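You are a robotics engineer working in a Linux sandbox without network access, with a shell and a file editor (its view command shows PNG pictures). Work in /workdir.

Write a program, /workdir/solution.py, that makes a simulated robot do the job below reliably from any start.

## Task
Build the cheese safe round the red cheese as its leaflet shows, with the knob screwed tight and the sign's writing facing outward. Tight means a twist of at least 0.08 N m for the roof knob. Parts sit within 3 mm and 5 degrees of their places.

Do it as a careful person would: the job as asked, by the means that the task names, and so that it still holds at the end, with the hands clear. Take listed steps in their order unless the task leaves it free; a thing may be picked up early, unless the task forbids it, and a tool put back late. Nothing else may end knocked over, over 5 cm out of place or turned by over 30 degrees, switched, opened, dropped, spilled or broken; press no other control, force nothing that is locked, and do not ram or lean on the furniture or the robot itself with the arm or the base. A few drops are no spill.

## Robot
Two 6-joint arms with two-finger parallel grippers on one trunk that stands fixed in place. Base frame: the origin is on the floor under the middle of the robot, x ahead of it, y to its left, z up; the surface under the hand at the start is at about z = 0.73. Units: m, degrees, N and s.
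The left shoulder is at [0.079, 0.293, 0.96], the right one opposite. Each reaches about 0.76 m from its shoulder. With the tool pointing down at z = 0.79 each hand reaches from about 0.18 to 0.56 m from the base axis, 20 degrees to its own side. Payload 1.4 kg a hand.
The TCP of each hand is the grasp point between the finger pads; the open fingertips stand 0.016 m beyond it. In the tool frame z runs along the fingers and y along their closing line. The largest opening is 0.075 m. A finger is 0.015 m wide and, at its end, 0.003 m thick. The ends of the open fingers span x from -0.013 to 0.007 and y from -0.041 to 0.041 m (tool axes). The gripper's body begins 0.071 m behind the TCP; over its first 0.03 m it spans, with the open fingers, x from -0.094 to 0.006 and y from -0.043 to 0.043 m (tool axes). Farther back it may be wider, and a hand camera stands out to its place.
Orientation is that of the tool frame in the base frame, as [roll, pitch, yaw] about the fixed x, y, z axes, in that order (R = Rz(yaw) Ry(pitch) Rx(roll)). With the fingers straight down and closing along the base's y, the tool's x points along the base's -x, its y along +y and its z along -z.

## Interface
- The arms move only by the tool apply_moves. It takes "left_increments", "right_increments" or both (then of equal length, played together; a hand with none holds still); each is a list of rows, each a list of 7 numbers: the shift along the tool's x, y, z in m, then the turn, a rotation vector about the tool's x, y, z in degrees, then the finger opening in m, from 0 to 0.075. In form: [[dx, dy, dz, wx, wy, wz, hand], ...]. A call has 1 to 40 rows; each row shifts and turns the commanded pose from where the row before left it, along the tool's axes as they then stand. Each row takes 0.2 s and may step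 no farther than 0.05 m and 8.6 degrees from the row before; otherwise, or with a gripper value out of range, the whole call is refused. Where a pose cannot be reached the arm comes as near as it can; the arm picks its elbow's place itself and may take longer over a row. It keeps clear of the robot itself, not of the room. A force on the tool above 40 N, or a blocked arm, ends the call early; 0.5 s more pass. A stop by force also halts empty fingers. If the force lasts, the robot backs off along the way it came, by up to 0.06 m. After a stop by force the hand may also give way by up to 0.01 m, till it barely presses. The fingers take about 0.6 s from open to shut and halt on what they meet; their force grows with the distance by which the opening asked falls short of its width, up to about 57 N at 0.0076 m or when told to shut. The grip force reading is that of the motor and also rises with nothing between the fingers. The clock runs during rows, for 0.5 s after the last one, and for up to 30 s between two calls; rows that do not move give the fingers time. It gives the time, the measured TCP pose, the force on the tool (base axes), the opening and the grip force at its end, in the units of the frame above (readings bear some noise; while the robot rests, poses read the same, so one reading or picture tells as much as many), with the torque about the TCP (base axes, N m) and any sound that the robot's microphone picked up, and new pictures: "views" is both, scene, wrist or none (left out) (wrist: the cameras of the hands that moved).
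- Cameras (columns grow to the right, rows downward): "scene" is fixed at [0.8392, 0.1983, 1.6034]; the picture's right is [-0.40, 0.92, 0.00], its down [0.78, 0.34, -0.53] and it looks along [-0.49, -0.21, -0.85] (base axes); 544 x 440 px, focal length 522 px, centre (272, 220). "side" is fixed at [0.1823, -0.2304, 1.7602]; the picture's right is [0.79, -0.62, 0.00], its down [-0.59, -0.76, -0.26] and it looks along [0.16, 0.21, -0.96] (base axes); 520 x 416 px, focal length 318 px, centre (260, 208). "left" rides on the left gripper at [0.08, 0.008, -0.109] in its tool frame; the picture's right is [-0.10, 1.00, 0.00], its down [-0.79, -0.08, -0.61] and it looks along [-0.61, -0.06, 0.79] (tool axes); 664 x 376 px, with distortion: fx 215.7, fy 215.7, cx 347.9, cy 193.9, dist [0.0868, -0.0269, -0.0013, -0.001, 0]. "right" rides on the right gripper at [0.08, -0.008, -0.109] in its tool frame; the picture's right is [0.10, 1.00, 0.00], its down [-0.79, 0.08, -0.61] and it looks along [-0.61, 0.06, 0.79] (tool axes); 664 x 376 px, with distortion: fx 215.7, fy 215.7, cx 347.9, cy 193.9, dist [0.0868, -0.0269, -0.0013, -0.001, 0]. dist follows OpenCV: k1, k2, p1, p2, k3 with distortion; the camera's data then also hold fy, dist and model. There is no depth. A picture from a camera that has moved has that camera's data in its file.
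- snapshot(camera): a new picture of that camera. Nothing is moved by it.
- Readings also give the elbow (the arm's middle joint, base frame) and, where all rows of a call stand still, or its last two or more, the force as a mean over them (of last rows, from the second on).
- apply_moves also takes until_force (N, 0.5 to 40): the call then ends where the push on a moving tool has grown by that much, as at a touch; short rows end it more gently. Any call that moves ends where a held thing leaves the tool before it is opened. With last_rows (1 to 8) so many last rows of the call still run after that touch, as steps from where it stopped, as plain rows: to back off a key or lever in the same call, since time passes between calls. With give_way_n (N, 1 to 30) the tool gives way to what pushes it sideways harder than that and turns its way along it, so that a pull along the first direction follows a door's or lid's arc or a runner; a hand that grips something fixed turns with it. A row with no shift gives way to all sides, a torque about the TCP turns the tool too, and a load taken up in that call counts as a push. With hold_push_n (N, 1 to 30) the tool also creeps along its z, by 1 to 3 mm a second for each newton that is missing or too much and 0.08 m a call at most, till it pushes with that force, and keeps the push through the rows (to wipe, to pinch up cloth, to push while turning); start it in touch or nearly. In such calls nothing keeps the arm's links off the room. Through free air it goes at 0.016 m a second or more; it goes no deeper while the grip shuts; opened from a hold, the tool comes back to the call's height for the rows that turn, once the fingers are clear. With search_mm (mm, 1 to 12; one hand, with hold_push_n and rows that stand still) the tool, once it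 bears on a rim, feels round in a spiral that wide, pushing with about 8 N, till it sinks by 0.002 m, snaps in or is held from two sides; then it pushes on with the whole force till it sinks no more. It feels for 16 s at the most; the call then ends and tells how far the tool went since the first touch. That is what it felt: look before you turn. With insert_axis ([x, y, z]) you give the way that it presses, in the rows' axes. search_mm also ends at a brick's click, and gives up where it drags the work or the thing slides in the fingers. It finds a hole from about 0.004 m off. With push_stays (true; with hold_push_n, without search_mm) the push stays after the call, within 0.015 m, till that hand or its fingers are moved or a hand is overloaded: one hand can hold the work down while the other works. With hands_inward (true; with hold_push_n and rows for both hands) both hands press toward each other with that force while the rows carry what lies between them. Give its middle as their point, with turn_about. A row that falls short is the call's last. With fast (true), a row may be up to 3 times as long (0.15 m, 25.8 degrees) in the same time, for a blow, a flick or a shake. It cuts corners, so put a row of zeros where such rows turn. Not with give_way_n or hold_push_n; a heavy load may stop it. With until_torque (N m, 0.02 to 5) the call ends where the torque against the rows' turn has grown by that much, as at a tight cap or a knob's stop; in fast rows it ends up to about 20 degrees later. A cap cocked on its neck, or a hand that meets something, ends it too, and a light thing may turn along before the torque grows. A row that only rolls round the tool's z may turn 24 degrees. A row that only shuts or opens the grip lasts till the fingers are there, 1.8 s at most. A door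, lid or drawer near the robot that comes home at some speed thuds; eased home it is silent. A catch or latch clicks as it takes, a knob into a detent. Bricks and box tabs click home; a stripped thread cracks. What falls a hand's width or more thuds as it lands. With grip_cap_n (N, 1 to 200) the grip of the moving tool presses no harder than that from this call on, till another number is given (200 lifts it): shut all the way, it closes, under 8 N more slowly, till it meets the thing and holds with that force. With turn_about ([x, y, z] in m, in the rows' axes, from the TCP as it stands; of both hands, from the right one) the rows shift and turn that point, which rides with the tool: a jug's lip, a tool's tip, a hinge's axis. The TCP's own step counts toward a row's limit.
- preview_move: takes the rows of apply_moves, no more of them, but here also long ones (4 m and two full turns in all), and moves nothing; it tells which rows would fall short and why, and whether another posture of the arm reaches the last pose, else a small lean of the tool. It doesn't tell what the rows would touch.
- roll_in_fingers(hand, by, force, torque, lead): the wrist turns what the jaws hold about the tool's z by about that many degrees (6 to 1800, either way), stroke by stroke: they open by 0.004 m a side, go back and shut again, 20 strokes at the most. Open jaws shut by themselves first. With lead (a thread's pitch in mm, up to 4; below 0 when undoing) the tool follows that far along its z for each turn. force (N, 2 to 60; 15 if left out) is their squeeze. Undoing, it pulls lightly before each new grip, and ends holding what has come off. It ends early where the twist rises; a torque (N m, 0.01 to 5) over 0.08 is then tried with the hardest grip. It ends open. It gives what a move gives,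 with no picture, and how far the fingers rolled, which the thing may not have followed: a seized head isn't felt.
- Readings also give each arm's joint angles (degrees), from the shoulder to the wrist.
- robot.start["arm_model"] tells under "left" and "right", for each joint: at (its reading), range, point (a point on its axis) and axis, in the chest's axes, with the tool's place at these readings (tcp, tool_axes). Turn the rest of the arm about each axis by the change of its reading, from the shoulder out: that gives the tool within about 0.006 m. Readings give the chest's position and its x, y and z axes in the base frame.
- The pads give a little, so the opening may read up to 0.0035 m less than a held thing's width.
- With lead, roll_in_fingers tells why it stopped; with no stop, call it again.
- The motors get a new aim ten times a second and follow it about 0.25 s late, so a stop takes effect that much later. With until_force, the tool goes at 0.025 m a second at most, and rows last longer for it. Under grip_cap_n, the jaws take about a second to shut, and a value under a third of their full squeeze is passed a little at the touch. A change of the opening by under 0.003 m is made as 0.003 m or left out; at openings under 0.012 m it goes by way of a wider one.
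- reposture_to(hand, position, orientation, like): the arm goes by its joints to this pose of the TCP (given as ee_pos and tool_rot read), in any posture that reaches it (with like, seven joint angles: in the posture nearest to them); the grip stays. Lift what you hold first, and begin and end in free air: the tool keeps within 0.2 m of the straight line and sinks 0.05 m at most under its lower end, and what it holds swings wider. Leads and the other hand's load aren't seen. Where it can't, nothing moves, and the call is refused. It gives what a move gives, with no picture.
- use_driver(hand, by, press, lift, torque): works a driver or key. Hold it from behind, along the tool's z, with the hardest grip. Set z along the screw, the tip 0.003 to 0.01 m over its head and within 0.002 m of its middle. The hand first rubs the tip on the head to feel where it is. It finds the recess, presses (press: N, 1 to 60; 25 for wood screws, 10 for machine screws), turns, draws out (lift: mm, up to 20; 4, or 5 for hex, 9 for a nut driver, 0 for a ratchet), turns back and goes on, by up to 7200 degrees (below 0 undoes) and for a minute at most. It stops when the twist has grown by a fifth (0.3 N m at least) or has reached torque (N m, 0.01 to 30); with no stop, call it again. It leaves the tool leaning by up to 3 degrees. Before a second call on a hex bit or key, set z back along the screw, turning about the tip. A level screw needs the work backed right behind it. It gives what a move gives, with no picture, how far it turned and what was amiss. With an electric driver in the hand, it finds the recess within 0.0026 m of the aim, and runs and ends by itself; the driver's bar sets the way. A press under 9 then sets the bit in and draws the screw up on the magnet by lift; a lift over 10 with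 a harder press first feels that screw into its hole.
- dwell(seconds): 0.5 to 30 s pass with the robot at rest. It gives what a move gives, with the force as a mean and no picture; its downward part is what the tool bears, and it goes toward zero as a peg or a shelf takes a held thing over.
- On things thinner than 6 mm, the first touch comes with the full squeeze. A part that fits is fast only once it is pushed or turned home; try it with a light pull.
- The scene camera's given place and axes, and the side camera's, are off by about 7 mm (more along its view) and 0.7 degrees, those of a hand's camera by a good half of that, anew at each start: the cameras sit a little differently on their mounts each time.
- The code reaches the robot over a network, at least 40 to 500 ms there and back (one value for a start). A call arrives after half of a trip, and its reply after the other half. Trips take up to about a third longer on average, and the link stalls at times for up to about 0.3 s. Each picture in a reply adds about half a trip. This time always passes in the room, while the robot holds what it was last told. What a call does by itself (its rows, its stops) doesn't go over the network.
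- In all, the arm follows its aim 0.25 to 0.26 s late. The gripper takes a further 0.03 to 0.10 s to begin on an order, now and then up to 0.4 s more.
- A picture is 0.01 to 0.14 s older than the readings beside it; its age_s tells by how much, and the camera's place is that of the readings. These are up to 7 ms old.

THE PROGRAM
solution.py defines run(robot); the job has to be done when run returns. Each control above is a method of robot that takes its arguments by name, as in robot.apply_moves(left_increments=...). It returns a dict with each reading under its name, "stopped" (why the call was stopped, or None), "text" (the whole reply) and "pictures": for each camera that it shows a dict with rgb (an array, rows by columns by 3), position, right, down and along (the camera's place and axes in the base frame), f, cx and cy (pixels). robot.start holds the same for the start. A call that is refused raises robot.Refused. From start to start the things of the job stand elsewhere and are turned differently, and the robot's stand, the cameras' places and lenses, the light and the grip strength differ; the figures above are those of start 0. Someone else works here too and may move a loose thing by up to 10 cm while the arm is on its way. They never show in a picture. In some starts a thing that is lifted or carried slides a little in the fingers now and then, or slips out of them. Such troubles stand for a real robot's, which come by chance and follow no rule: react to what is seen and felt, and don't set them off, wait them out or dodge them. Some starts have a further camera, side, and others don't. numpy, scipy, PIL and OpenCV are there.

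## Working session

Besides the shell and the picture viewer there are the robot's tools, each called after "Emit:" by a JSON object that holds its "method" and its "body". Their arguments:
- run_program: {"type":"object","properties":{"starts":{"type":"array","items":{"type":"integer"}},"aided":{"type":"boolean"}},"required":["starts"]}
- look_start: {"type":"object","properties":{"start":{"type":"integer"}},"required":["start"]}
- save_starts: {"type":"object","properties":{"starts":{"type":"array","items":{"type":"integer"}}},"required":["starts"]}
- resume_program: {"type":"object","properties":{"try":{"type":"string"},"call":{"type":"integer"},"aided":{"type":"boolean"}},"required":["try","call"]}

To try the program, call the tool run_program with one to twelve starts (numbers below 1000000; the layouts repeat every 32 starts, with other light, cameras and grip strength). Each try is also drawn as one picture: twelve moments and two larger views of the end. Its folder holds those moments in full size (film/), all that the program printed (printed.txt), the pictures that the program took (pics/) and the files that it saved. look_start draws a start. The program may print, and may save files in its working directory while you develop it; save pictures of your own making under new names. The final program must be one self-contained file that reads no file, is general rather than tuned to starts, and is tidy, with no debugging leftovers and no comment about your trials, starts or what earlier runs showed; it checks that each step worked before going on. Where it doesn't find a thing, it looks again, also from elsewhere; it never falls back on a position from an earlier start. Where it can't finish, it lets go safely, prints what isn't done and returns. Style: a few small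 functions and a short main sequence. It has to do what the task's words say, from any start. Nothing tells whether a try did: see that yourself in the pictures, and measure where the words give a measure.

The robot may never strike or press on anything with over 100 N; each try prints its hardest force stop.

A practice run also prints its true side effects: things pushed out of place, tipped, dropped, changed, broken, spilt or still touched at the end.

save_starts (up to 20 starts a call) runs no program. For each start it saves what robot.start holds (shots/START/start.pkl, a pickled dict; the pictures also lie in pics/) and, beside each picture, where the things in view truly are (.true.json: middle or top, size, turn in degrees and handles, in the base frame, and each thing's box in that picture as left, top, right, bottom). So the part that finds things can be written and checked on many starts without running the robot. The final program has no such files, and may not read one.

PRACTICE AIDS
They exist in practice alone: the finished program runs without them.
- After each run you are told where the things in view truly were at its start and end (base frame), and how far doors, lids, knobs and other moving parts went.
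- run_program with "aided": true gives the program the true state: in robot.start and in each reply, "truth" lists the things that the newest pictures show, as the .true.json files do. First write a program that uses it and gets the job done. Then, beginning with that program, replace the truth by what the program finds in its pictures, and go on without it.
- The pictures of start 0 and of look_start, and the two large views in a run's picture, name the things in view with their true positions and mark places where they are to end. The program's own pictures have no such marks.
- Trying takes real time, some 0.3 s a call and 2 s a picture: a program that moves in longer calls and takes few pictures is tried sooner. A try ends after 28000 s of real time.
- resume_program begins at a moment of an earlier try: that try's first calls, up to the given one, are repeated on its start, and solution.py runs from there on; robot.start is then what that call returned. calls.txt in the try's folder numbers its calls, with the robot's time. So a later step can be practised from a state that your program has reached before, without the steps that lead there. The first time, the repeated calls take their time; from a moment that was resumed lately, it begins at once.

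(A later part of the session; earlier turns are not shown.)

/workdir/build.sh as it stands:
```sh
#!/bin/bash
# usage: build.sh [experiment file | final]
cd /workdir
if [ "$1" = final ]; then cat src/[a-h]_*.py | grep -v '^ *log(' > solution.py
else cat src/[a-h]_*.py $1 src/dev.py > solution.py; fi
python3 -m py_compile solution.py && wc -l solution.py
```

```bash
cd /workdir && cat src/g_steps.py src/h_main.py; cat src/dev.py; cat o.py; cat sm.sh
```

```text
# ---------------------------------------------------------------- the steps

STIFF = .18  # N m; well over the thread's own drag and the twist that counts as tight
STROKES = 30


def survey(bench):
    """Finds the board with both cameras, then the loose parts."""
    for arm in bench.arms:
        for x, y, z in ((-140, 170, 230), (-170, 120, 280), (-90, 200, 260), (-180, 220, 200)):
            arm.move(aim((x, 30 + y * arm.sign, z), -15 * arm.sign, 15))
            if bench.find_board(arm):
                break
        else:
            raise Failed('the board is not found')
    for part in (bench.cheese, bench.dish, bench.knob):
        locate(bench, part)


def fit_dish(bench):
    grips = [at(yaw=yaw) @ aim((0, 36 * side, 11), 0, lean) @ at(z=-16)
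             for lean, side, yaw in product(range(5, 41, 10), (-1, 1), ROUND)]
    install(bench, bench.dish, bench.arms[::-1], grips, 4, [at(z=BASE_TOP, yaw=yaw) for yaw in ROUND], 5)


def fit_cheese(bench):
    """Aims between the middles of the ring and of the dish, which has some play in it; at first most closely."""
    bench.cheese.slack = 1.5 + .12 * len(bench.cheese.tried)
    x, y = apply(inv(bench.base.pose), bench.dish.pose[:3, 3])[:2].clip(-2, 2) / 2
    grips = [aim((0, 0, 32), heading, lean) @ at(z=-6) for lean in range(10, 41, 10) for heading in ROUND]
    install(bench, bench.cheese, bench.arms[::-1], grips, 55, [at(x, y, BASE_TOP + 4, yaw) for yaw in ROUND])


def drag(bench):
    """The shift of the base that lets the left arm reach all round it, and leaves room for the hand at its front."""
    arm, way = bench.left, unit(np.array([-.64, .77, 0]))
    origin = arm.board_place() - arm.pivots[0]
    far = origin + apply(bench.base.pose, [PITCH, -PITCH, 0])
    most = max((90 if origin[0] > 450 else 45) - bench.base.pose[:3, 3] @ way, 0)
    enough = (s for s in np.arange(0, most, 5) if norm((far + s * way)[:2]) < 550 or far[0] + s * way[0] < 450)
    return next(enough, most) * way


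def knob_grips():
    return [aim((0, 0, 21.5), heading, lean) @ at(z=-9) for lean in range(-40, 61, 10) for heading in ROUND]


def park_knob(bench):
    """Stands the knob upright where both arms reach it."""
    knob = bench.knob
    seats = [at(x, y, BOARD_TOP, yaw) for x in (-130, -170) for y in (-120, -160) for yaw in ROUND]
    install(bench, knob, bench.nearest(knob), knob_grips(), 31, seats, host=bench.board)


def make_room(bench):
    x, y = apply(inv(at(*drag(bench)) @ bench.base.pose), bench.knob.pose[:3, 3])[:2]
    if tilt(bench.knob.pose) > 20 or max(-x - 20, abs(y)) < 125:
        park_knob(bench)


def pull(arm, hook, shift):
    """Sinks the fingertip into a socket, pulls and lets go. Gives how far the socket came along."""
    way, tip = unit(shift), [0, 0, 14]
    for push in (1, 2, 3, 4):
        arm.play(line(arm.command, arm.pressing(hook, push * DOWN + (push - 1) * way, apply(hook, tip)), 4))
        log('hooked', push, gap(hook, arm.tool())[:3])
        if gap(hook, arm.tool())[2] < 2:
            break
    else:
        raise Failed('the fingertip does not go into the socket')
    force = 8 * way + max(push, 1.5) * DOWN
    pulls = [arm.pressing(T, force, apply(T, tip)) for T in [hook] + line(hook, at(*shift) @ hook, 5)]
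    arm.play(line(arm.command, pulls[0], 4) + pulls[1:])
    moved = at(*(apply(arm.tool(), tip) - apply(hook, tip) - 3 * way)[:2])
    log('moved', moved[:2, 3])
    arm.play(line(arm.command, arm.pressing(moved @ hook), 8))
    arm.slide(raised(arm.aimed(), 30))
    return moved


def draw_base(bench):
    """Draws the base toward the left arm by a fingertip in a socket."""
    arm, base, shift = bench.left, bench.base, drag(bench)
    log('drag', shift)
    if norm(shift) < 15:
        return
    stand_by(bench, bench.right)
    arm.opening = 0
    hooks = [aim((-PITCH, PITCH, BASE_TOP - 6), heading, lean) @ at(1, 0, -16)
             for lean, heading in product(range(5, 40, 5), (-45, -20))]
    hook = base.pose @ best_grip(bench, [arm], base, hooks, [at(*shift) @ base.pose], 0, 25)[1]
    bench.travel(arm, raised(hook, 22))
    close_in(bench, arm, raised(hook, 18))
    moved = pull(arm, hook, shift)
    for part in bench.safe:
        part.pose = moved @ part.pose
    bench.travel(arm, arm.within_reach(base.pose @ aim((0, 30, 150), -30, 15), 8))
    find_safe(bench)
    bench.refit([bench.look(arm)], [bench.dish], flat(1.5, .1))
    log('dish at', (inv(base.pose) @ bench.dish.pose)[:2, 3], off(bench.dish))
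    if norm(drag(bench)) > 25:
        raise Failed('the base did not come along')


def fit_post(bench, k):
    a, b = CORNERS[k]
    seat = at(PITCH * a, PITCH * b, BASE_TOP, np.degrees(np.arctan2(b, a)) + 135)
    grips = [aim((0, 0, z), heading, lean) for z, lean, heading in product((74, 82), range(10, 76, 5), ROUND[::3])]
    install(bench, bench.posts[k], bench.arms, grips, 23, [seat], TENON)


def fit_screen(bench, k):
    seats = [at(yaw=(0, -90, 90, 180)[k]) @ at(PITCH, 0, BASE_TOP, yaw) for yaw in (0, 180)]
    grips = [aim((0, -side * shift, 88), 90 * side, lean)
             for shift, lean, side in product((0, 18, -18), range(10, 71, 5), (-1, 1))]
    install(bench, bench.screens[k], bench.arms, grips, 6, seats, POST_LENGTH)


def fit_roof(bench):
    grips = [aim((0, 0, 20.5), heading, lean) @ at(z=-11) for lean in range(5, 51, 5) for heading in (20, 40, 0)]
    install(bench, bench.roof, bench.arms[::-1], grips, 3.5, [at(z=POST_TOP)], 6.5)


def fit_knob(bench):
    seats = [at(z=POST_TOP + 18, yaw=yaw) for yaw in ROUND]
    try:
        install(bench, bench.knob, bench.nearest(bench.knob), knob_grips(), 31, seats, 7, margin=6)
    except Awkward:
        park_knob(bench)
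        install(bench, bench.knob, bench.nearest(bench.knob), knob_grips(), 31, seats, 7)


def sweep(bench, hub):
    """The arm, the lean and the widest run of headings, clockwise, at which a hand reaches this place."""
    best = None, 0, []
    for lean in range(15, 46, 5):
        for arm in bench.arms:
            run = [h for h in range(126, -127, -7) if arm.ease(aim(hub, h, lean)) > 8]
            run = max(np.split(run, np.flatnonzero(np.diff(run) < -7) + 1), key=len)
            if len(run) > len(best[2]) + 1:
                best = arm, lean, run
    return best


def swing(arm, hub, heading, lean):
    """Swings the open hand round the knob to this heading."""
    now = heading_of(arm.tool())
    headings = np.linspace(now, heading, int(abs(heading - now) / 7.5) + 2)[1:]
    arm.play([arm.pressing(aim(hub, h, lean)) for h in headings])


def stroke(bench, arm, hub, run, lean, look):
    """Grips the knob and turns it through this run of headings. Tells whether a rising twist ended the turn."""
    start = aim(hub, run[0], lean)
    swing(arm, hub, run[0], lean)
    arm.steady()
    if look:
        bench.look(arm)
    if norm(gap(arm.tool(), start)[:3]) > 2:
        arm.correct(start)
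    arm.fingers(0, grip_cap_n=25)
    if abs(arm.width - 31) > 3:
        raise Failed('the fingers missed the knob')
    for headings in np.array_split(run, len(run) // 6 or 1):
        arm.play([arm.pressing(aim(hub, h, lean), 2 * DOWN, hub) for h in headings])
        stiff = arm.reply[arm.side + '_moment'][2] > STIFF
        log('twist', arm.reply[arm.side + '_moment'][2], arm.width)
        if stiff:
            break
    arm.play(line(arm.command, arm.pressing(aim(hub, heading_of(arm.tool()), lean)), 8))
    arm.fingers(52)
    return stiff


def knob_height(bench, arm):
    """How far the knob's foot is above the roof's underside, by the cameras of both hands."""
    arm.steady()
    for view in (bench.look(arm), bench.look(bench.other(arm))):
        bench.refit([view], bench.safe, flat(1, 1))
        bench.refit([view], [bench.knob], spread([.1, .1, 1.5], .1))
    log('stroke knob', (inv(bench.roof.pose) @ bench.knob.pose)[:3, 3], off(bench.knob), show(gap(at(), bench.base.pose)))
    return (inv(bench.roof.pose) @ bench.knob.pose)[2, 3]


def screw_knob(bench):
    """Turns the knob, stroke by stroke, till it is down on the roof and the twist has risen twice running."""
    height, tight = knob_height(bench, bench.left), False
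    hub = apply(bench.roof.pose, [0, 0, 23 + height])
    arm, lean, run = sweep(bench, hub)
    log('grip sweep', arm.side, lean, run[0], run[-1])
    bench.knob.landmark, arm.opening = False, 52
    stand_by(bench, bench.other(arm))
    over = aim(hub, run[len(run) // 2], lean)
    bench.travel(arm, arm.within_reach(raised(over, 35)))
    close_in(bench, arm, over)
    for k in range(STROKES):
        stiff = stroke(bench, arm, hub, run, lean, k % 4 == 0)
        if stiff or k % 4 == 3:
            height = knob_height(bench, arm)
            hub = apply(bench.roof.pose, [0, 0, 23 + height])
        tight = stiff and height < 14 and stroke(bench, arm, hub, run[:5], lean, False)
        if tight:
            break
    swing(arm, hub, run[len(run) // 2], lean)
    let_go(arm)
    if not tight:
        raise Failed('the knob does not come tight')


def fit_sign(bench):
    """Holds the sign by its edges, so that its writing keeps facing the robot; if need be by way of a free rack."""
    sign, seats = bench.sign, [at(-89, 0, 18)]
    edges = [aim((0, 0, 37), 0, lean) @ at(z=-8) for lean in range(45, 66, 5)]
    try:
        install(bench, sign, bench.arms, edges, 51, seats, 16, margin=6)
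    except Awkward:
        faces = [aim((0, 0, 38), heading, lean) for lean in range(20, 71, 5) for heading in (-90, 90)]
        install(bench, sign, bench.arms, faces, 4, [at(-32, 252, 13)], 17, bench.board)
        sign.sunk = 17
        install(bench, sign, bench.arms, edges, 51, seats, 16)


def read_sign(bench):
    """Makes sure that pale writing shows on the sign's outward face."""
    spots = apply(bench.sign.pose, np.mgrid[-3:-2, -20:21, 19:41].reshape(3, -1).T)
    for view in views(bench, bench.sign.pose):
        eye, pixels = view.camera[:3, 3], view.pixels(spots)
        seen = view.shows(pixels) & (cast(bench.all_but(), eye, unit(spots - eye))[0] > norm(spots - eye, axis=1))
        light = sample(view.rgb, pixels[None])[0, seen].sum(1)
        log('read', seen.mean(), seen.any() and np.percentile(light, 92) / np.percentile(light, 30))
        if seen.mean() > .6 and np.percentile(light, 92) > 2 * np.percentile(light, 30):
            return
    raise Failed("the sign's writing is not seen")


def clear_hands(bench):
    for arm in bench.arms:
        with suppress(Failed):
            arm.opening = 75
            bench.travel(arm, arm.within_reach(aim((-140, 30 + 230 * arm.sign, 240), -15 * arm.sign, 15)))


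STEPS = [('looking round', survey), ('dish', fit_dish), ('making room', make_room),
         ('drawing the base near', draw_base), ('cheese', fit_cheese),
         *[('post %d' % (k + 1), fit_post, k) for k in range(4)],
         *[('screen %d' % (k + 1), fit_screen, k) for k in range(4)],
         ('roof', fit_roof), ('knob', fit_knob), ('screwing', screw_knob), ('sign', fit_sign),
         ('writing outward', read_sign)]


def attempt(bench, step, *details):
    """Does a step; after a mishap it frees the hands, looks for the safe and tries again. Tells whether it worked."""
    for tries in range(8):
        try:
            if tries and step is not survey:
                find_safe(bench)
            step(bench, *details)
            return True
        except Failed as trouble:
            print('Trouble: %s.' % trouble)
            log('trouble', trouble)
            free_hands(bench)
    return False


def run(robot):
    bench = Bench(robot)
    for k, (name, step, *details) in enumerate(STEPS):
        if not attempt(bench, step, *details):
            print('Not done: %s.' % ', '.join(name for name, *_ in STEPS[k:]))
            break
    clear_hands(bench)

# ======== development harness ========
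import time as _time, pickle as _pickle, os as _os
np.set_printoptions(precision=2, suppress=True, linewidth=200)
_LOG = open('dev.log', 'w'); _N = [0]; _T0 = _time.time(); _CALL = [0]; TRUTH = {}
def log(*a):
    print('[%d]' % _CALL[0], *a, file=_LOG); _LOG.flush()
def show(x): return np.r_[x[:3], np.degrees(x[3:])]
_fit_init = Fit.__init__
def _weights(view, shapes, others):
    E = Edges(view, shapes, others, 3)
    return E.pixels.astype(np.float32), nearest_edges(*E.scan(4), np.zeros(len(E.points)), 1)[1].astype(np.float32)
def _fit(self, views, tracked, others, frame, doubt, *a, **k):
    _fit_init(self, views, tracked, others, frame, doubt, *a, **k)
    import sys
    view = views[0]
    who = sys._getframe(1).f_code.co_name
    fr = sys._getframe(1)
    if who == '<listcomp>': fr = sys._getframe(2); who = fr.f_code.co_name
    p = fr.f_locals.get('part') or (fr.f_locals.get('parts') or [None])[0]; who += ':' + p.name if p is not None else ''
    if who.startswith('follow'): _FOL.append('%.2f/%d' % (self.match, self.count))
    if who.startswith(('follow', 'search')) or len(fr.f_locals.get('shifts', ())) > 1: return
    log('   fit', getattr(view, 'n', -1), who, 'm %.2f n %d' % (self.match, self.count), show(self.twist))
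    if hasattr(view, 'n') and DRAW:
        try:
            view.marks.append((who, *_weights(view, [(s, self.move @ T) for s, T in tracked], others)))
            _pickle.dump(view.marks, open('m%03d.pkl' % view.n, 'wb'))
        except Exception as e: pass
Fit.__init__ = _fit
_FOL = []
DRAW = True; _TR = []
_picture = Arm.picture; _B = []
Arm.force = property(lambda a: np.array(a.reply[a.side + '_contact_force']))
def _pic(arm):
    self = _B[-1]; view = _picture(arm); _N[0] += 1; view.n = _N[0]; view.marks = []
    if DRAW:
        cv2.imwrite('p%03d.png' % view.n, view.rgb[..., ::-1].astype(np.uint8))
        _pickle.dump(dict(lens=dict(f=view.f, dist=view.lens, cx=view.centre[0] + .4, cy=view.centre[1] + .4), side=arm.side, camera=view.camera, parts=[(p.name, p.pose, p.landmark, p.grip) for p in self.parts], hands=[(a.width, a.tool()) for a in self.arms], errors=arm.errors, doubt=arm.doubt, q=arm.q), open('s%03d.pkl' % view.n, 'wb'))
    log('picture', view.n, arm.side); _TR.append((view.n, [(t['name'], np.array(t['centre']) * 1000 - TRUTH.get('o', 0), t.get('yaw'), t.get('tilt')) for t in TRUTH.get('now', []) if 'centre' in t]))
    return view
Arm.picture = _pic
class _Robot:
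    def __init__(s, r): s._r = r; s.start = r.start; s.Refused = r.Refused; s.note(r.start)
    def note(s, r):
        if 'truth' in r:
            TRUTH['now'] = r['truth']
            for t in r['truth']:
                if t['name'] in ('roof knob', 'cheese dish', 'waxed cheese truckle'): TRUTH[t['name']] = t
            for t in r['truth']:
                if 'board' in t['name'] and 'o' not in TRUTH: TRUTH['o'] = np.array(t['centre']) * [1000, 1000, 0] + [45, -12, 730]
    def __getattr__(s, name):
        f = getattr(s._r, name)
        def g(**k):
            r = f(**k); _CALL[0] += 1; s.note(r)
            if name != 'snapshot' and 'text' in r:
                extra = [l for l in r['text'].split('\n') if not l.startswith(('time_s', 'left_', 'right_', 'chest', 'left joints allow', 'right joints allow', 'pictures', 'truth'))]
                if extra or r.get('stopped'): log('   !!', name, r.get('stopped'), [e for e in extra if e != r.get('stopped')])
            return r
        return g
def truth(name):
    return [(np.round(np.array(t['centre']) * 1000 - TRUTH.get('o', 0)).tolist(), t['yaw'], t['tilt']) for t in TRUTH.get('now', []) + [TRUTH[k] for k in ('roof knob', 'cheese dish', 'waxed cheese truckle') if k in TRUTH] if {'cheese': 'truckle', 'roof': 'safe roof'}.get(name, name) in t['name']]
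_play = Arm.play
def _p(self, commands, **o):
    try: _play(self, commands, **o)
    except Stopped: log('   !! stopped at', self.tool()[:3, 3], 'F', self.force); raise
    log(self.side, len(commands), 'rows', o or '', 'tool', self.tool()[:3, 3], 'lag', (self.reading - self.command)[:3, 3], 'F', self.force, 'w %.1f' % self.width, 't', self.reply['time_s'])
    _REC.append((self.side, self.q, self.settle(self.chain, self.command, self.q), self.force, self.reply[self.side + '_moment'], _CALL[0], self.errors, self.width, self.reply[self.side + '_grip_force']))
_REC = []
Arm.play = _p
_follow = Bench.follow
def _fol(self, views, arm):
    part = arm.held; before = part.pose; _FOL.clear(); m = _follow(self, views, arm)
    log('   follow', views[0].n, part.name, 'm %.2f' % m, show(gap(before, part.pose)), off(part), *_FOL)
    for view in views: mark(self, view, part)
    return m
Bench.follow = _fol
def mark(self, view, part):
    if not DRAW: return
    try:
        view.marks.append((part.name, *_weights(view, [(part.solids, part.pose)], self.all_but(part)))); _pickle.dump(view.marks, open('m%03d.pkl' % view.n, 'wb'))
    except Exception: pass
def off(part):
    c = np.vstack([s.corners for s in part.solids]); c = apply(part.pose, (c.min(0) + c.max(0)) / 2)
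    t = truth(part.name)
    if not t: return ''
    t = min(t, key=lambda t: norm(t[0] - c))
    return 'true-believed %s yaw %s tilt %s' % ((t[0] - c).round(1), t[1], t[2])
def _run(robot):
    import sys, types
    m = types.ModuleType('<run_path>'); m.__dict__.update(globals()); sys.modules['<run_path>'] = m
    first, last = OPT.get('first'), OPT.get('last')
    if OPT.get('resume'):
        bench, o, _CALL[0] = _pickle.load(open(OPT['resume'], 'rb')); TRUTH['o'] = o; TRUTH['fixed'] = True
        bench.robot = robot
        for a in bench.arms: a.robot = robot; a.in_step = getattr(a, 'in_step', True)
        for p, f in zip(bench.parts, Bench(_Start(OPT['resume'])).parts): p.__dict__.update({k: v for k, v in f.__dict__.items() if k not in ('pose', 'landmark', 'grip', 'width', 'source') or k not in p.__dict__})
    else: bench = Bench(robot)
    _B.append(bench)
    for name, step, *details in OPT.get('steps') or STEPS:
        if first and name != first: continue
        first = None
        log('=====', name, 'call', _CALL[0], 'real %.0f' % (_time.time() - _T0))
        bench.robot = bench.left.robot = bench.right.robot = None
        _pickle.dump((bench, TRUTH.get('o'), _CALL[0]), open('ck_%s.pkl' % name.replace(' ', '_'), 'wb'))
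        bench.robot = bench.left.robot = bench.right.robot = robot
        if name == last: break
        if not attempt(bench, step, *details): log('Failed', name); break
    if not last: log('===== clear'); clear_hands(bench)
def run(robot):
    try: _run(_Robot(robot))
    except Exception:
        import traceback; log(traceback.format_exc()); print(traceback.format_exc()[-600:])
    _pickle.dump(_REC, open('rec.pkl', 'wb')); _pickle.dump(_TR, open('truth.pkl', 'wb'))
    log('===== end real %.0f s cpu %.0f' % (_time.time() - _T0, _time.process_time()))

class _Start:
    def __init__(s, _): s.start = _pickle.load(open('/workdir/shots/0/start.pkl', 'rb'))

OPT = dict()
#!/bin/bash
# sm.sh run : one line per step
d=$(ls -d /workdir/runs/$1 /workdir/runs/$1* 2>/dev/null | head -1)
python3 - $d <<'P'
import sys,re
out='';hops=0
def r(s): return re.sub(r' +',' ',re.sub(r'(\.\d)\d+',r'\1',s)).replace('true-believed','tb').replace('[ ','[')
for l in open(sys.argv[1]+'/dev.log'):
    m=re.match(r'\[(\d+)\] (.*)',l)
    if not m: continue
    c,t=m[1],m[2].strip()
    if t.startswith('hop '): hops+=1; continue
    if hops and t.startswith(('pressed','settled','trouble','=====')): out+=' h%d'%hops; hops=0
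    if t.startswith('rim '): out+=' R'+t[4:]; continue
    if t.startswith('tried '): out+=' '+'%.0f'%float(t.split()[1]); continue
    if t.startswith('twist '): out+=' %.0f'%(100*float(t.split()[1])); continue
    if t.startswith('====='): out+='\n%s@%s'%(t[6:].split(' call')[0],c)
    elif t.startswith('pressed'): out+=' p%s'%r(t).split('[')[1].split()[2]
    elif t.startswith('settled'):
        v=r(t); g=v.split('[')[1].split(']')[0].split(); out+=' s%s(%s)'%(v.split()[2],' '.join(g[:3]))+(' tb'+v.split('tb ')[1].split(' yaw')[0]+'t'+v.split()[-1] if 'tb ' in v else '')
    elif t.startswith('trouble'): out+=' !!@%s %s;'%(c,t[8:60])
    elif t.startswith('stroke stop'): out+=' STOP'+r(t)[11:45]
    elif t.startswith('stroke knob'): out+=' k'+r(t).split('[')[1].split(']')[0].split()[2]
    elif t.startswith('stroke'): out+=' '+r(t).split('[')[2].split(']')[0].split()[-1].replace('0.','.')
    elif t.startswith('travel') and 'spare 0.0' not in t: out+=' T'+t.split()[3]
    elif t.startswith('follow') and abs(float(r(t).split('[')[1].split()[2]))>2.5: out+=' F%s:%s'%(t.split()[1],r(t).split('[')[1].split()[2])
print(out[1:])
P
```

```bash
cd /workdir && export OMP_NUM_THREADS=1 && ./build.sh o.py
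```

```text
1607 solution.py
```

Emit:
{"method": "run_program", "body": {"starts": [188,184,160,162,163,165,166,168,170,173,176,181], "aided": true}}

```text
start 188: the program ran to its end; ended at 1633 s after 671 calls; force stops 0; side effects: none; picture: runs/041_start188/film.png
truly, at the start (base frame, m): corner post middle [0.505, 0.185, 0.802], turned -90.0 degrees; corner post middle [0.505, 0.127, 0.802], turned 0.0 degrees; corner post middle [0.505, 0.069, 0.802], turned -90.0 degrees; corner post middle [0.505, 0.011, 0.802], turned -180.0 degrees; fly screen middle [0.265, 0.13, 0.79], turned -90.0 degrees; fly screen middle [0.311, 0.13, 0.79], turned -90.0 degrees; fly screen middle [0.357, 0.13, 0.79], turned -90.0 degrees; fly screen middle [0.403, 0.13, 0.79], turned -90.0 degrees; cheese dish middle [0.29, -0.275, 0.75], turned -90.0 degrees; waxed cheese truckle middle [0.306, -0.469, 0.751], turned -1.0 degrees; cheese safe roof middle [0.465, -0.34, 0.763], turned -90.0 degrees; slate sign middle [0.26, -0.005, 0.765], turned -90.0 degrees; roof knob middle [0.246, -0.192, 0.755], turned 78.0 degrees; cheese safe base middle [0.425, -0.122, 0.754], turned -90.0 degrees; green work board middle [0.39, -0.11, 0.745], turned -90.0 degrees; red napkin middle [0.615, 0.398, 0.747], its own corners [[0.594, 0.502, 0.731], [0.522, 0.385, 0.735], [0.606, 0.254, 0.756], [0.717, 0.454, 0.731]], 35% lying open
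truly, at the end (base frame, m): corner post middle [0.498, -0.061, 0.808], turned -180.0 degrees; corner post middle [0.373, -0.184, 0.808], turned 0.0 degrees; corner post middle [0.374, -0.06, 0.808], turned -90.0 degrees; corner post middle [0.497, -0.185, 0.808], turned 90.0 degrees; fly screen middle [0.373, -0.121, 0.811], turned -91.0 degrees; fly screen middle [0.436, -0.06, 0.811], turned -1.0 degrees; fly screen middle [0.434, -0.184, 0.811], turned 179.0 degrees; fly screen middle [0.497, -0.123, 0.811], turned -91.0 degrees; cheese dish middle [0.436, -0.121, 0.774], turned -92.0 degrees; waxed cheese truckle middle [0.437, -0.122, 0.789], turned 4.0 degrees; cheese safe roof middle [0.435, -0.122, 0.871], turned -91.0 degrees; slate sign middle [0.346, -0.121, 0.771], turned -91.0 degrees; roof knob middle [0.435, -0.122, 0.886], turned 76.0 degrees; cheese safe base middle [0.425, -0.122, 0.754], turned -90.0 degrees; green work board middle [0.39, -0.11, 0.745], turned -90.0 degrees

start 184: the program ran to its end; ended at 1474 s after 748 calls; force stops 0; side effects: none; picture: runs/041_start184/film.png
truly, at the start (base frame, m): corner post middle [0.505, 0.185, 0.802], turned -90.0 degrees; corner post middle [0.505, 0.127, 0.802], turned 0.0 degrees; corner post middle [0.505, 0.069, 0.802], turned -90.0 degrees; corner post middle [0.505, 0.011, 0.802], turned -180.0 degrees; fly screen middle [0.265, 0.13, 0.79], turned -90.0 degrees; fly screen middle [0.311, 0.13, 0.79], turned -90.0 degrees; fly screen middle [0.357, 0.13, 0.79], turned -90.0 degrees; fly screen middle [0.403, 0.13, 0.79], turned -90.0 degrees; cheese dish middle [0.29, -0.275, 0.75], turned -90.0 degrees; waxed cheese truckle middle [0.317, -0.48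, 0.751], turned -168.0 degrees; cheese safe roof middle [0.465, -0.34, 0.763], turned -90.0 degrees; slate sign middle [0.26, -0.005, 0.765], turned -90.0 degrees; roof knob middle [0.228, -0.117, 0.755], turned 102.0 degrees; cheese safe base middle [0.425, -0.122, 0.754], turned -90.0 degrees; green work board middle [0.39, -0.11, 0.745], turned -90.0 degrees; red napkin middle [0.615, 0.398, 0.747], its own corners [[0.594, 0.502, 0.731], [0.522, 0.385, 0.735], [0.606, 0.254, 0.756], [0.717, 0.454, 0.731]], 35% lying open
truly, at the end (base frame, m): corner post middle [0.498, -0.061, 0.808], turned -180.0 degrees; corner post middle [0.373, -0.184, 0.808], turned 0.0 degrees; corner post middle [0.374, -0.06, 0.808], turned -90.0 degrees; corner post middle [0.497, -0.185, 0.808], turned 90.0 degrees; fly screen middle [0.373, -0.121, 0.811], turned -91.0 degrees; fly screen middle [0.436, -0.06, 0.811], turned -1.0 degrees; fly screen middle [0.434, -0.184, 0.811], turned 179.0 degrees; fly screen middle [0.497, -0.123, 0.811], turned -91.0 degrees; cheese dish middle [0.436, -0.122, 0.774], turned -95.0 degrees; waxed cheese truckle middle [0.436, -0.123, 0.789], turned -165.0 degrees; cheese safe roof middle [0.435, -0.122, 0.871], turned -91.0 degrees; slate sign middle [0.347, -0.123, 0.771], turned -90.0 degrees; roof knob middle [0.435, -0.122, 0.886], turned 158.0 degrees; cheese safe base middle [0.425, -0.122, 0.754], turned -90.0 degrees; green work board middle [0.39, -0.11, 0.745], turned -90.0 degrees
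Trouble: the dish is not where it was.

start 160: the program ran to its end; ended at 1539 s after 754 calls; force stops 0; side effects: none; picture: runs/041_start160/film.png
truly, at the start (base frame, m): corner post middle [0.555, 0.285, 0.802], turned -90.0 degrees; corner post middle [0.555, 0.227, 0.802], turned 0.0 degrees; corner post middle [0.555, 0.169, 0.802], turned -90.0 degrees; corner post middle [0.555, 0.111, 0.802], turned -180.0 degrees; fly screen middle [0.315, 0.23, 0.79], turned -90.0 degrees; fly screen middle [0.361, 0.23, 0.79], turned -90.0 degrees; fly screen middle [0.407, 0.23, 0.79], turned -90.0 degrees; fly screen middle [0.453, 0.23, 0.79], turned -90.0 degrees; cheese dish middle [0.34, -0.175, 0.75], turned -90.0 degrees; waxed cheese truckle middle [0.341, -0.38, 0.751], turned -114.0 degrees; cheese safe roof middle [0.515, -0.24, 0.763], turned -90.0 degrees; slate sign middle [0.31, 0.095, 0.765], turned -90.0 degrees; roof knob middle [0.285, -0.022, 0.755], turned 103.0 degrees; green work board middle [0.44, -0.01, 0.745], turned -90.0 degrees; cheese safe base middle [0.475, -0.022, 0.754], turned -90.0 degrees; cheese safe leaflet middle [0.725, 0.049, 0.863], turned -91.0 degrees
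truly, at the end (base frame, m): corner post middle [0.51, 0.081, 0.808], turned -180.0 degrees; corner post middle [0.385, -0.042, 0.808], turned 0.0 degrees; corner post middle [0.386, 0.082, 0.808], turned -90.0 degrees; corner post middle [0.509, -0.043, 0.808], turned 90.0 degrees; fly screen middle [0.385, 0.02, 0.811], turned -91.0 degrees; fly screen middle [0.448, 0.081, 0.811], turned -1.0 degrees; fly screen middle [0.447, -0.043, 0.811], turned -1.0 degrees; fly screen middle [0.509, 0.018, 0.811], turned -91.0 degrees; cheese dish middle [0.448, 0.019, 0.774], turned -90.0 degrees; waxed cheese truckle middle [0.447, 0.019, 0.789], turned -110.0 degrees; cheese safe roof middle [0.447, 0.019, 0.871], turned -91.0 degrees; slate sign middle [0.359, 0.018, 0.771], turned -90.0 degrees; roof knob middle [0.447, 0.019, 0.886], turned 90.0 degrees; cheese safe base middle [0.437, 0.019, 0.754], turned -90.0 degrees; green work board middle [0.44, -0.01, 0.745], turned -90.0 degrees; cheese safe leaflet middle [0.725, 0.049, 0.863], turned -91.0 degrees
Trouble: the right arm fell short.

start 162: the program ran to its end; ended at 1475 s after 712 calls; force stops 0; side effects: none; picture: runs/041_start162/film.png
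truly, at the start (base frame, m): corner post middle [0.605, 0.285, 0.802], turned -90.0 degrees; corner post middle [0.605, 0.227, 0.802], turned 0.0 degrees; corner post middle [0.605, 0.169, 0.802], turned -90.0 degrees; corner post middle [0.605, 0.111, 0.802], turned -180.0 degrees; fly screen middle [0.365, 0.23, 0.79], turned -90.0 degrees; fly screen middle [0.411, 0.23, 0.79], turned -90.0 degrees; fly screen middle [0.457, 0.23, 0.79], turned -90.0 degrees; fly screen middle [0.503, 0.23, 0.79], turned -90.0 degrees; cheese dish middle [0.376, -0.184, 0.75], turned 175.0 degrees; waxed cheese truckle middle [0.356, -0.362, 0.756], turned 85.0 degrees; cheese safe roof middle [0.565, -0.24, 0.763], turned -90.0 degrees; slate sign middle [0.36, 0.095, 0.765], turned -90.0 degrees; roof knob middle [0.318, 0.129, 0.745], turned 168.0 degrees; green work board middle [0.49, -0.01, 0.745], turned -90.0 degrees; cheese safe base middle [0.525, -0.022, 0.754], turned -90.0 degrees
truly, at the end (base frame, m): corner post middle [0.534, 0.112, 0.808], turned 180.0 degrees; corner post middle [0.408, -0.01, 0.808], turned -1.0 degrees; corner post middle [0.41, 0.114, 0.808], turned -91.0 degrees; corner post middle [0.532, -0.012, 0.808], turned 90.0 degrees; fly screen middle [0.409, 0.052, 0.811], turned -91.0 degrees; fly screen middle [0.473, 0.113, 0.811], turned -1.0 degrees; fly screen middle [0.471, -0.011, 0.811], turned -1.0 degrees; fly screen middle [0.533, 0.049, 0.811], turned -91.0 degrees; cheese dish middle [0.472, 0.049, 0.774], turned 178.0 degrees; waxed cheese truckle middle [0.471, 0.05, 0.789], turned 81.0 degrees; cheese safe roof middle [0.471, 0.051, 0.871], turned -91.0 degrees; slate sign middle [0.383, 0.051, 0.771], turned -90.0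 degrees; roof knob middle [0.471, 0.051, 0.886], turned 167.0 degrees; cheese safe base middle [0.461, 0.051, 0.754], turned -90.0 degrees; green work board middle [0.49, -0.01, 0.745], turned -90.0 degrees

start 163: the program ran to its end; ended at 1455 s after 681 calls; force stops 0; side effects: none; picture: runs/041_start163/film.png
truly, at the start (base frame, m): corner post middle [0.605, 0.235, 0.802], turned -90.0 degrees; corner post middle [0.605, 0.177, 0.802], turned 0.0 degrees; corner post middle [0.605, 0.119, 0.802], turned -90.0 degrees; corner post middle [0.605, 0.061, 0.802], turned -180.0 degrees; fly screen middle [0.365, 0.18, 0.79], turned -90.0 degrees; fly screen middle [0.411, 0.18, 0.79], turned -90.0 degrees; fly screen middle [0.457, 0.18, 0.79], turned -90.0 degrees; fly screen middle [0.503, 0.18, 0.79], turned -90.0 degrees; cheese dish middle [0.39, -0.225, 0.75], turned -90.0 degrees; waxed cheese truckle middle [0.394, -0.383, 0.761], turned 86.0 degrees; cheese safe roof middle [0.565, -0.29, 0.763], turned -90.0 degrees; slate sign middle [0.36, 0.045, 0.765], turned -90.0 degrees; roof knob middle [0.33, -0.016, 0.755], turned 119.0 degrees; cheese safe base middle [0.524, -0.072, 0.754], turned -90.0 degrees; green work board middle [0.49, -0.06, 0.745], turned -90.0 degrees
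truly, at the end (base frame, m): corner post middle [0.534, 0.061, 0.808], turned 179.0 degrees; corner post middle [0.408, -0.06, 0.808], turned -1.0 degrees; corner post middle [0.41, 0.064, 0.808], turned -91.0 degrees; corner post middle [0.532, -0.063, 0.808], turned 89.0 degrees; fly screen middle [0.409, 0.003, 0.811], turned -92.0 degrees; fly screen middle [0.473, 0.063, 0.811], turned -2.0 degrees; fly screen middle [0.47, -0.061, 0.811], turned -2.0 degrees; fly screen middle [0.533, -0.001, 0.811], turned -92.0 degrees; cheese dish middle [0.472, 0.0, 0.774], turned -84.0 degrees; waxed cheese truckle middle [0.471, 0.0, 0.789], turned 59.0 degrees; cheese safe roof middle [0.471, 0.001, 0.871], turned -92.0 degrees; slate sign middle [0.382, 0.002, 0.771], turned -91.0 degrees; roof knob middle [0.471, 0.001, 0.886], turned 146.0 degrees; cheese safe base middle [0.461, 0.001, 0.754], turned -91.0 degrees; green work board middle [0.49, -0.06, 0.745], turned -90.0 degrees
Trouble: stopped in row 6 (right hand): the held thing left the tool; the commanded pose is now the measured one.

start 165: the program ran to its end; ended at 1293 s after 651 calls; force stops 0; side effects: none; picture: runs/041_start165/film.png
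truly, at the start (base frame, m): corner post middle [0.605, 0.335, 0.802], turned -90.0 degrees; corner post middle [0.605, 0.277, 0.802], turned 0.0 degrees; corner post middle [0.605, 0.219, 0.802], turned -90.0 degrees; corner post middle [0.605, 0.161, 0.802], turned 180.0 degrees; fly screen middle [0.365, 0.28, 0.79], turned -90.0 degrees; fly screen middle [0.411, 0.28, 0.79], turned -90.0 degrees; fly screen middle [0.457, 0.28, 0.79], turned -90.0 degrees; fly screen middle [0.503, 0.28, 0.79], turned -90.0 degrees; cheese dish middle [0.401, -0.114, 0.75], turned 77.0 degrees; waxed cheese truckle middle [0.365, -0.32, 0.751], turned -85.0 degrees; cheese safe roof middle [0.565, -0.19, 0.763], turned -90.0 degrees; slate sign middle [0.36, 0.145, 0.765], turned -90.0 degrees; roof knob middle [0.358, -0.018, 0.755], turned -23.0 degrees; cheese safe base middle [0.524, 0.028, 0.754], turned -90.0 degrees; green work board middle [0.49, 0.04, 0.745], turned -90.0 degrees
truly, at the end (base frame, m): corner post middle [0.534, 0.164, 0.808], turned -180.0 degrees; corner post middle [0.409, 0.04, 0.808], turned 0.0 degrees; corner post middle [0.41, 0.164, 0.808], turned -90.0 degrees; corner post middle [0.533, 0.04, 0.808], turned 90.0 degrees; fly screen middle [0.409, 0.103, 0.811], turned -91.0 degrees; fly screen middle [0.472, 0.164, 0.811], turned -1.0 degrees; fly screen middle [0.471, 0.04, 0.811], turned -1.0 degrees; fly screen middle [0.533, 0.101, 0.811], turned -91.0 degrees; cheese dish middle [0.472, 0.101, 0.774], turned 73.0 degrees; waxed cheese truckle middle [0.472, 0.1, 0.789], turned -57.0 degrees; cheese safe roof middle [0.471, 0.102, 0.871], turned -91.0 degrees; slate sign middle [0.383, 0.103, 0.771], turned -90.0 degrees;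 roof knob middle [0.471, 0.102, 0.886], turned 4.0 degrees; cheese safe base middle [0.461, 0.102, 0.754], turned -90.0 degrees; green work board middle [0.49, 0.04, 0.745], turned -90.0 degrees; cheese safe leaflet middle [0.773, -0.014, 0.863], turned -90.0 degrees
Trouble: the cheese is not where it was.

start 166: the program ran to its end; ended at 1599 s after 685 calls; force stops 0; side effects: none; picture: runs/041_start166/film.png
truly, at the start (base frame, m): corner post middle [0.555, 0.285, 0.802], turned -90.0 degrees; corner post middle [0.555, 0.227, 0.802], turned 0.0 degrees; corner post middle [0.555, 0.169, 0.802], turned -90.0 degrees; corner post middle [0.555, 0.111, 0.802], turned -180.0 degrees; fly screen middle [0.315, 0.23, 0.79], turned -90.0 degrees; fly screen middle [0.361, 0.23, 0.79], turned -90.0 degrees; fly screen middle [0.407, 0.23, 0.79], turned -90.0 degrees; fly screen middle [0.453, 0.23, 0.79], turned -90.0 degrees; cheese dish middle [0.34, -0.175, 0.75], turned -90.0 degrees; waxed cheese truckle middle [0.382, -0.329, 0.761], turned 148.0 degrees; cheese safe roof middle [0.515, -0.24, 0.763], turned -90.0 degrees; slate sign middle [0.31, 0.095, 0.765], turned -90.0 degrees; roof knob middle [0.325, 0.004, 0.755], turned 82.0 degrees; cheese safe base middle [0.474, -0.022, 0.754], turned -90.0 degrees; green work board middle [0.44, -0.01, 0.745], turned -90.0 degrees
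truly, at the end (base frame, m): corner post middle [0.508, 0.083, 0.808], turned -180.0 degrees; corner post middle [0.384, -0.041, 0.808], turned 0.0 degrees; corner post middle [0.384, 0.083, 0.808], turned -89.0 degrees; corner post middle [0.508, -0.041, 0.808], turned 90.0 degrees; fly screen middle [0.384, 0.021, 0.811], turned -91.0 degrees; fly screen middle [0.447, 0.083, 0.811], turned -1.0 degrees; fly screen middle [0.446, -0.041, 0.811], turned -1.0 degrees; fly screen middle [0.508, 0.02, 0.811], turned -91.0 degrees; cheese dish middle [0.448, 0.02, 0.774], turned -94.0 degrees; waxed cheese truckle middle [0.446, 0.02, 0.789], turned 142.0 degrees; cheese safe roof middle [0.447, 0.021, 0.871], turned -91.0 degrees; slate sign middle [0.358, 0.02, 0.771], turned -90.0 degrees; roof knob middle [0.447, 0.021, 0.886], turned 111.0 degrees; cheese safe base middle [0.436, 0.021, 0.754], turned -90.0 degrees; green work board middle [0.44, -0.01, 0.745], turned -90.0 degrees

start 168: the program ran to its end; ended at 1414 s after 688 calls; force stops 0; side effects: none; picture: runs/041_start168/film.png
truly, at the start (base frame, m): corner post middle [0.605, 0.285, 0.802], turned -90.0 degrees; corner post middle [0.605, 0.227, 0.802], turned 0.0 degrees; corner post middle [0.605, 0.169, 0.802], turned -90.0 degrees; corner post middle [0.605, 0.111, 0.802], turned -180.0 degrees; fly screen middle [0.365, 0.23, 0.79], turned -90.0 degrees; fly screen middle [0.411, 0.23, 0.79], turned -90.0 degrees; fly screen middle [0.457, 0.23, 0.79], turned -90.0 degrees; fly screen middle [0.503, 0.23, 0.79], turned -90.0 degrees; cheese dish middle [0.377, -0.093, 0.75], turned -178.0 degrees; waxed cheese truckle middle [0.351, -0.365, 0.756],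 turned 151.0 degrees; cheese safe roof middle [0.565, -0.24, 0.763], turned -90.0 degrees; slate sign middle [0.36, 0.095, 0.765], turned -90.0 degrees; roof knob middle [0.313, 0.275, 0.745], turned -78.0 degrees; cheese safe base middle [0.525, -0.022, 0.754], turned -90.0 degrees; green work board middle [0.49, -0.01, 0.745], turned -90.0 degrees
truly, at the end (base frame, m): corner post middle [0.534, 0.112, 0.808], turned 180.0 degrees; corner post middle [0.408, -0.009, 0.808], turned -1.0 degrees; corner post middle [0.41, 0.115, 0.808], turned -91.0 degrees; corner post middle [0.531, -0.012, 0.808], turned 89.0 degrees; fly screen middle [0.409, 0.053, 0.811], turned -92.0 degrees; fly screen middle [0.473, 0.113, 0.811], turned -2.0 degrees; fly screen middle [0.469, -0.011, 0.811], turned -2.0 degrees; fly screen middle [0.533, 0.049, 0.811], turned -92.0 degrees; cheese dish middle [0.473, 0.05, 0.774], turned 179.0 degrees; waxed cheese truckle middle [0.472, 0.052, 0.789], turned 149.0 degrees; cheese safe roof middle [0.471, 0.051, 0.871], turned -92.0 degrees; slate sign middle [0.381, 0.054, 0.771], turned -91.0 degrees; roof knob middle [0.471, 0.051, 0.886], turned -104.0 degrees; cheese safe base middle [0.46, 0.051, 0.754], turned -91.0 degrees; green work board middle [0.49, -0.01, 0.745], turned -90.0 degrees

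start 170: the program ran to its end; ended at 1333 s after 645 calls; force stops 0; side effects: none; picture: runs/041_start170/film.png
truly, at the start (base frame, m): corner post middle [0.605, 0.335, 0.802], turned -90.0 degrees; corner post middle [0.605, 0.277, 0.802], turned 0.0 degrees; corner post middle [0.605, 0.219, 0.802], turned -90.0 degrees; corner post middle [0.605, 0.161, 0.802], turned 180.0 degrees; fly screen middle [0.365, 0.28, 0.79], turned -90.0 degrees; fly screen middle [0.411, 0.28, 0.79], turned -90.0 degrees; fly screen middle [0.457, 0.28, 0.79], turned -90.0 degrees; fly screen middle [0.503, 0.28, 0.79], turned -90.0 degrees; cheese dish middle [0.417, -0.124, 0.75], turned -147.0 degrees; waxed cheese truckle middle [0.382, -0.283, 0.761], turned 2.0 degrees; cheese safe roof middle [0.565, -0.19, 0.763], turned -90.0 degrees; slate sign middle [0.36, 0.145, 0.765], turned -90.0 degrees; roof knob middle [0.365, 0.06, 0.755], turned -74.0 degrees; cheese safe base middle [0.524, 0.028, 0.754], turned -90.0 degrees; green work board middle [0.49, 0.04, 0.745], turned -90.0 degrees
truly, at the end (base frame, m): corner post middle [0.537, 0.159, 0.808], turned -180.0 degrees; corner post middle [0.411, 0.037, 0.808], turned -2.0 degrees; corner post middle [0.413, 0.161, 0.808], turned -91.0 degrees; corner post middle [0.535, 0.035, 0.808], turned 89.0 degrees; fly screen middle [0.412, 0.099, 0.811], turned -92.0 degrees; fly screen middle [0.476, 0.16, 0.811], turned -2.0 degrees; fly screen middle [0.473, 0.036, 0.811], turned -1.0 degrees; fly screen middle [0.536, 0.096, 0.811], turned -92.0 degrees; cheese dish middle [0.475, 0.097, 0.774], turned -152.0 degrees; waxed cheese truckle middle [0.474, 0.097, 0.789], turned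 3.0 degrees; cheese safe roof middle [0.474, 0.098, 0.871], turned -92.0 degrees; slate sign middle [0.385, 0.099, 0.771], turned -91.0 degrees; roof knob middle [0.474, 0.098, 0.886], turned -49.0 degrees; cheese safe base middle [0.463, 0.098, 0.754], turned -91.0 degrees; green work board middle [0.49, 0.04, 0.745], turned -90.0 degrees

start 173: the program ran to its end; ended at 1439 s after 709 calls; force stops 0; side effects: none; picture: runs/041_start173/film.png
truly, at the start (base frame, m): corner post middle [0.555, 0.235, 0.802], turned -90.0 degrees; corner post middle [0.555, 0.177, 0.802], turned 0.0 degrees; corner post middle [0.555, 0.119, 0.802], turned -90.0 degrees; corner post middle [0.555, 0.061, 0.802], turned -180.0 degrees; fly screen middle [0.315, 0.18, 0.79], turned -90.0 degrees; fly screen middle [0.361, 0.18, 0.79], turned -90.0 degrees; fly screen middle [0.407, 0.18, 0.79], turned -90.0 degrees; fly screen middle [0.453, 0.18, 0.79], turned -90.0 degrees; cheese dish middle [0.34, -0.225, 0.75], turned -90.0 degrees; waxed cheese truckle middle [0.284, -0.405, 0.757], turned 2.0 degrees; cheese safe roof middle [0.515, -0.29, 0.763], turned -90.0 degrees; slate sign middle [0.31, 0.045, 0.765], turned -90.0 degrees; roof knob middle [0.263, 0.067, 0.745], turned -80.0 degrees; cheese safe base middle [0.475, -0.072, 0.754], turned -90.0 degrees; green work board middle [0.44, -0.06, 0.745], turned -90.0 degrees
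truly, at the end (base frame, m): corner post middle [0.508, 0.033, 0.808], turned -180.0 degrees; corner post middle [0.384, -0.091, 0.808], turned 0.0 degrees; corner post middle [0.384, 0.033, 0.808], turned -90.0 degrees; corner post middle [0.508, -0.091, 0.808], turned 90.0 degrees; fly screen middle [0.384, -0.028, 0.811], turned -91.0 degrees; fly screen middle [0.447, 0.033, 0.811], turned -1.0 degrees; fly screen middle [0.445, -0.091, 0.811], turned -1.0 degrees; fly screen middle [0.508, -0.029, 0.811], turned -91.0 degrees; cheese dish middle [0.447, -0.03, 0.774], turned -93.0 degrees; waxed cheese truckle middle [0.446, -0.028, 0.789], turned -1.0 degrees; cheese safe roof middle [0.446, -0.029, 0.871], turned -91.0 degrees; slate sign middle [0.357, -0.029, 0.771], turned -90.0 degrees; roof knob middle [0.446, -0.029, 0.886], turned -80.0 degrees; cheese safe base middle [0.435, -0.029, 0.754], turned -90.0 degrees; green work board middle [0.44, -0.06, 0.745], turned -90.0 degrees
Trouble: no way to hold the knob.
Trouble: the cheese is not where it was.

start 176: the program ran to its end; ended at 1555 s after 706 calls; force stops 0; side effects: none; picture: runs/041_start176/film.png
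truly, at the start (base frame, m): corner post middle [0.605, 0.185, 0.802], turned -90.0 degrees; corner post middle [0.605, 0.127, 0.802], turned 0.0 degrees; corner post middle [0.605, 0.069, 0.802], turned -90.0 degrees; corner post middle [0.605, 0.011, 0.802], turned -180.0 degrees; fly screen middle [0.365, 0.13, 0.79], turned -90.0 degrees; fly screen middle [0.411, 0.13, 0.79], turned -90.0 degrees; fly screen middle [0.457, 0.13, 0.79], turned -90.0 degrees; fly screen middle [0.503, 0.13, 0.79], turned -90.0 degrees; cheese dish middle [0.39, -0.275, 0.75], turned -90.0 degrees; waxed cheese truckle middle [0.45, -0.47, 0.751], turned -62.0 degrees; cheese safe roof middle [0.565, -0.34, 0.763], turned -90.0 degrees; slate sign middle [0.36, -0.005, 0.765], turned -90.0 degrees; roof knob middle [0.314, -0.038, 0.745], turned -130.0 degrees; green work board middle [0.49, -0.11, 0.745], turned -90.0 degrees; cheese safe base middle [0.525, -0.122, 0.754], turned -90.0 degrees
truly, at the end (base frame, m): corner post middle [0.541, 0.003, 0.808], turned 179.0 degrees; corner post middle [0.414, -0.118, 0.808], turned -2.0 degrees; corner post middle [0.417, 0.006, 0.808], turned -92.0 degrees; corner post middle [0.538, -0.122, 0.808], turned 88.0 degrees; fly screen middle [0.415, -0.055, 0.811], turned -92.0 degrees; fly screen middle [0.48, 0.004, 0.811], turned -2.0 degrees; fly screen middle [0.476, -0.12, 0.811], turned -2.0 degrees; fly screen middle [0.54, -0.06, 0.811], turned -92.0 degrees; cheese dish middle [0.478, -0.059, 0.774], turned -92.0 degrees; waxed cheese truckle middle [0.477, -0.059, 0.789], turned -63.0 degrees; cheese safe roof middle [0.478, -0.058, 0.871], turned -92.0 degrees; slate sign middle [0.389, -0.055, 0.771], turned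 -91.0 degrees; roof knob middle [0.478, -0.058, 0.886], turned -133.0 degrees; cheese safe base middle [0.467, -0.057, 0.754], turned -91.0 degrees; green work board middle [0.49, -0.11, 0.745], turned -90.0 degrees
Trouble: the knob is not where it was.

start 181: the program ran to its end; ended at 1363 s after 678 calls; force stops 0; side effects: none; picture: runs/041_start181/film.png
truly, at the start (base frame, m): corner post middle [0.555, 0.335, 0.802], turned -90.0 degrees; corner post middle [0.555, 0.277, 0.802], turned 0.0 degrees; corner post middle [0.555, 0.219, 0.802], turned -90.0 degrees; corner post middle [0.555, 0.161, 0.802], turned -180.0 degrees; fly screen middle [0.315, 0.28, 0.79], turned -90.0 degrees; fly screen middle [0.361, 0.28, 0.79], turned -90.0 degrees; fly screen middle [0.407, 0.28, 0.79], turned -90.0 degrees; fly screen middle [0.453, 0.28, 0.79], turned -90.0 degrees; cheese dish middle [0.34, -0.125, 0.75], turned -90.0 degrees; waxed cheese truckle middle [0.351, -0.331, 0.751], turned -100.0 degrees; cheese safe roof middle [0.515, -0.19, 0.763], turned -90.0 degrees; slate sign middle [0.31, 0.145, 0.765], turned -90.0 degrees; roof knob middle [0.318, -0.024, 0.755], turned -90.0 degrees; cheese safe base middle [0.475, 0.028, 0.754], turned -90.0 degrees; green work board middle [0.44, 0.04, 0.745], turned -90.0 degrees
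truly, at the end (base frame, m): corner post middle [0.51, 0.131, 0.808], turned -180.0 degrees; corner post middle [0.385, 0.008, 0.808], turned 0.0 degrees; corner post middle [0.386, 0.132, 0.808], turned -90.0 degrees; corner post middle [0.509, 0.007, 0.808], turned 90.0 degrees; fly screen middle [0.385, 0.071, 0.811], turned -91.0 degrees; fly screen middle [0.449, 0.132, 0.811], turned -1.0 degrees; fly screen middle [0.447, 0.008, 0.811], turned -1.0 degrees; fly screen middle [0.51, 0.069, 0.811], turned -91.0 degrees; cheese dish middle [0.448, 0.068, 0.774], turned -92.0 degrees; waxed cheese truckle middle [0.448, 0.068, 0.789], turned -102.0 degrees; cheese safe roof middle [0.448, 0.07, 0.871], turned -91.0 degrees; slate sign middle [0.359, 0.069, 0.771], turned -90.0 degrees; roof knob middle [0.448, 0.07, 0.886], turned -55.0 degrees; cheese safe base middle [0.437, 0.07, 0.754], turned -90.0 degrees; green work board middle [0.44, 0.04, 0.745], turned -90.0 degrees
Trouble: the knob is not where it was.
```

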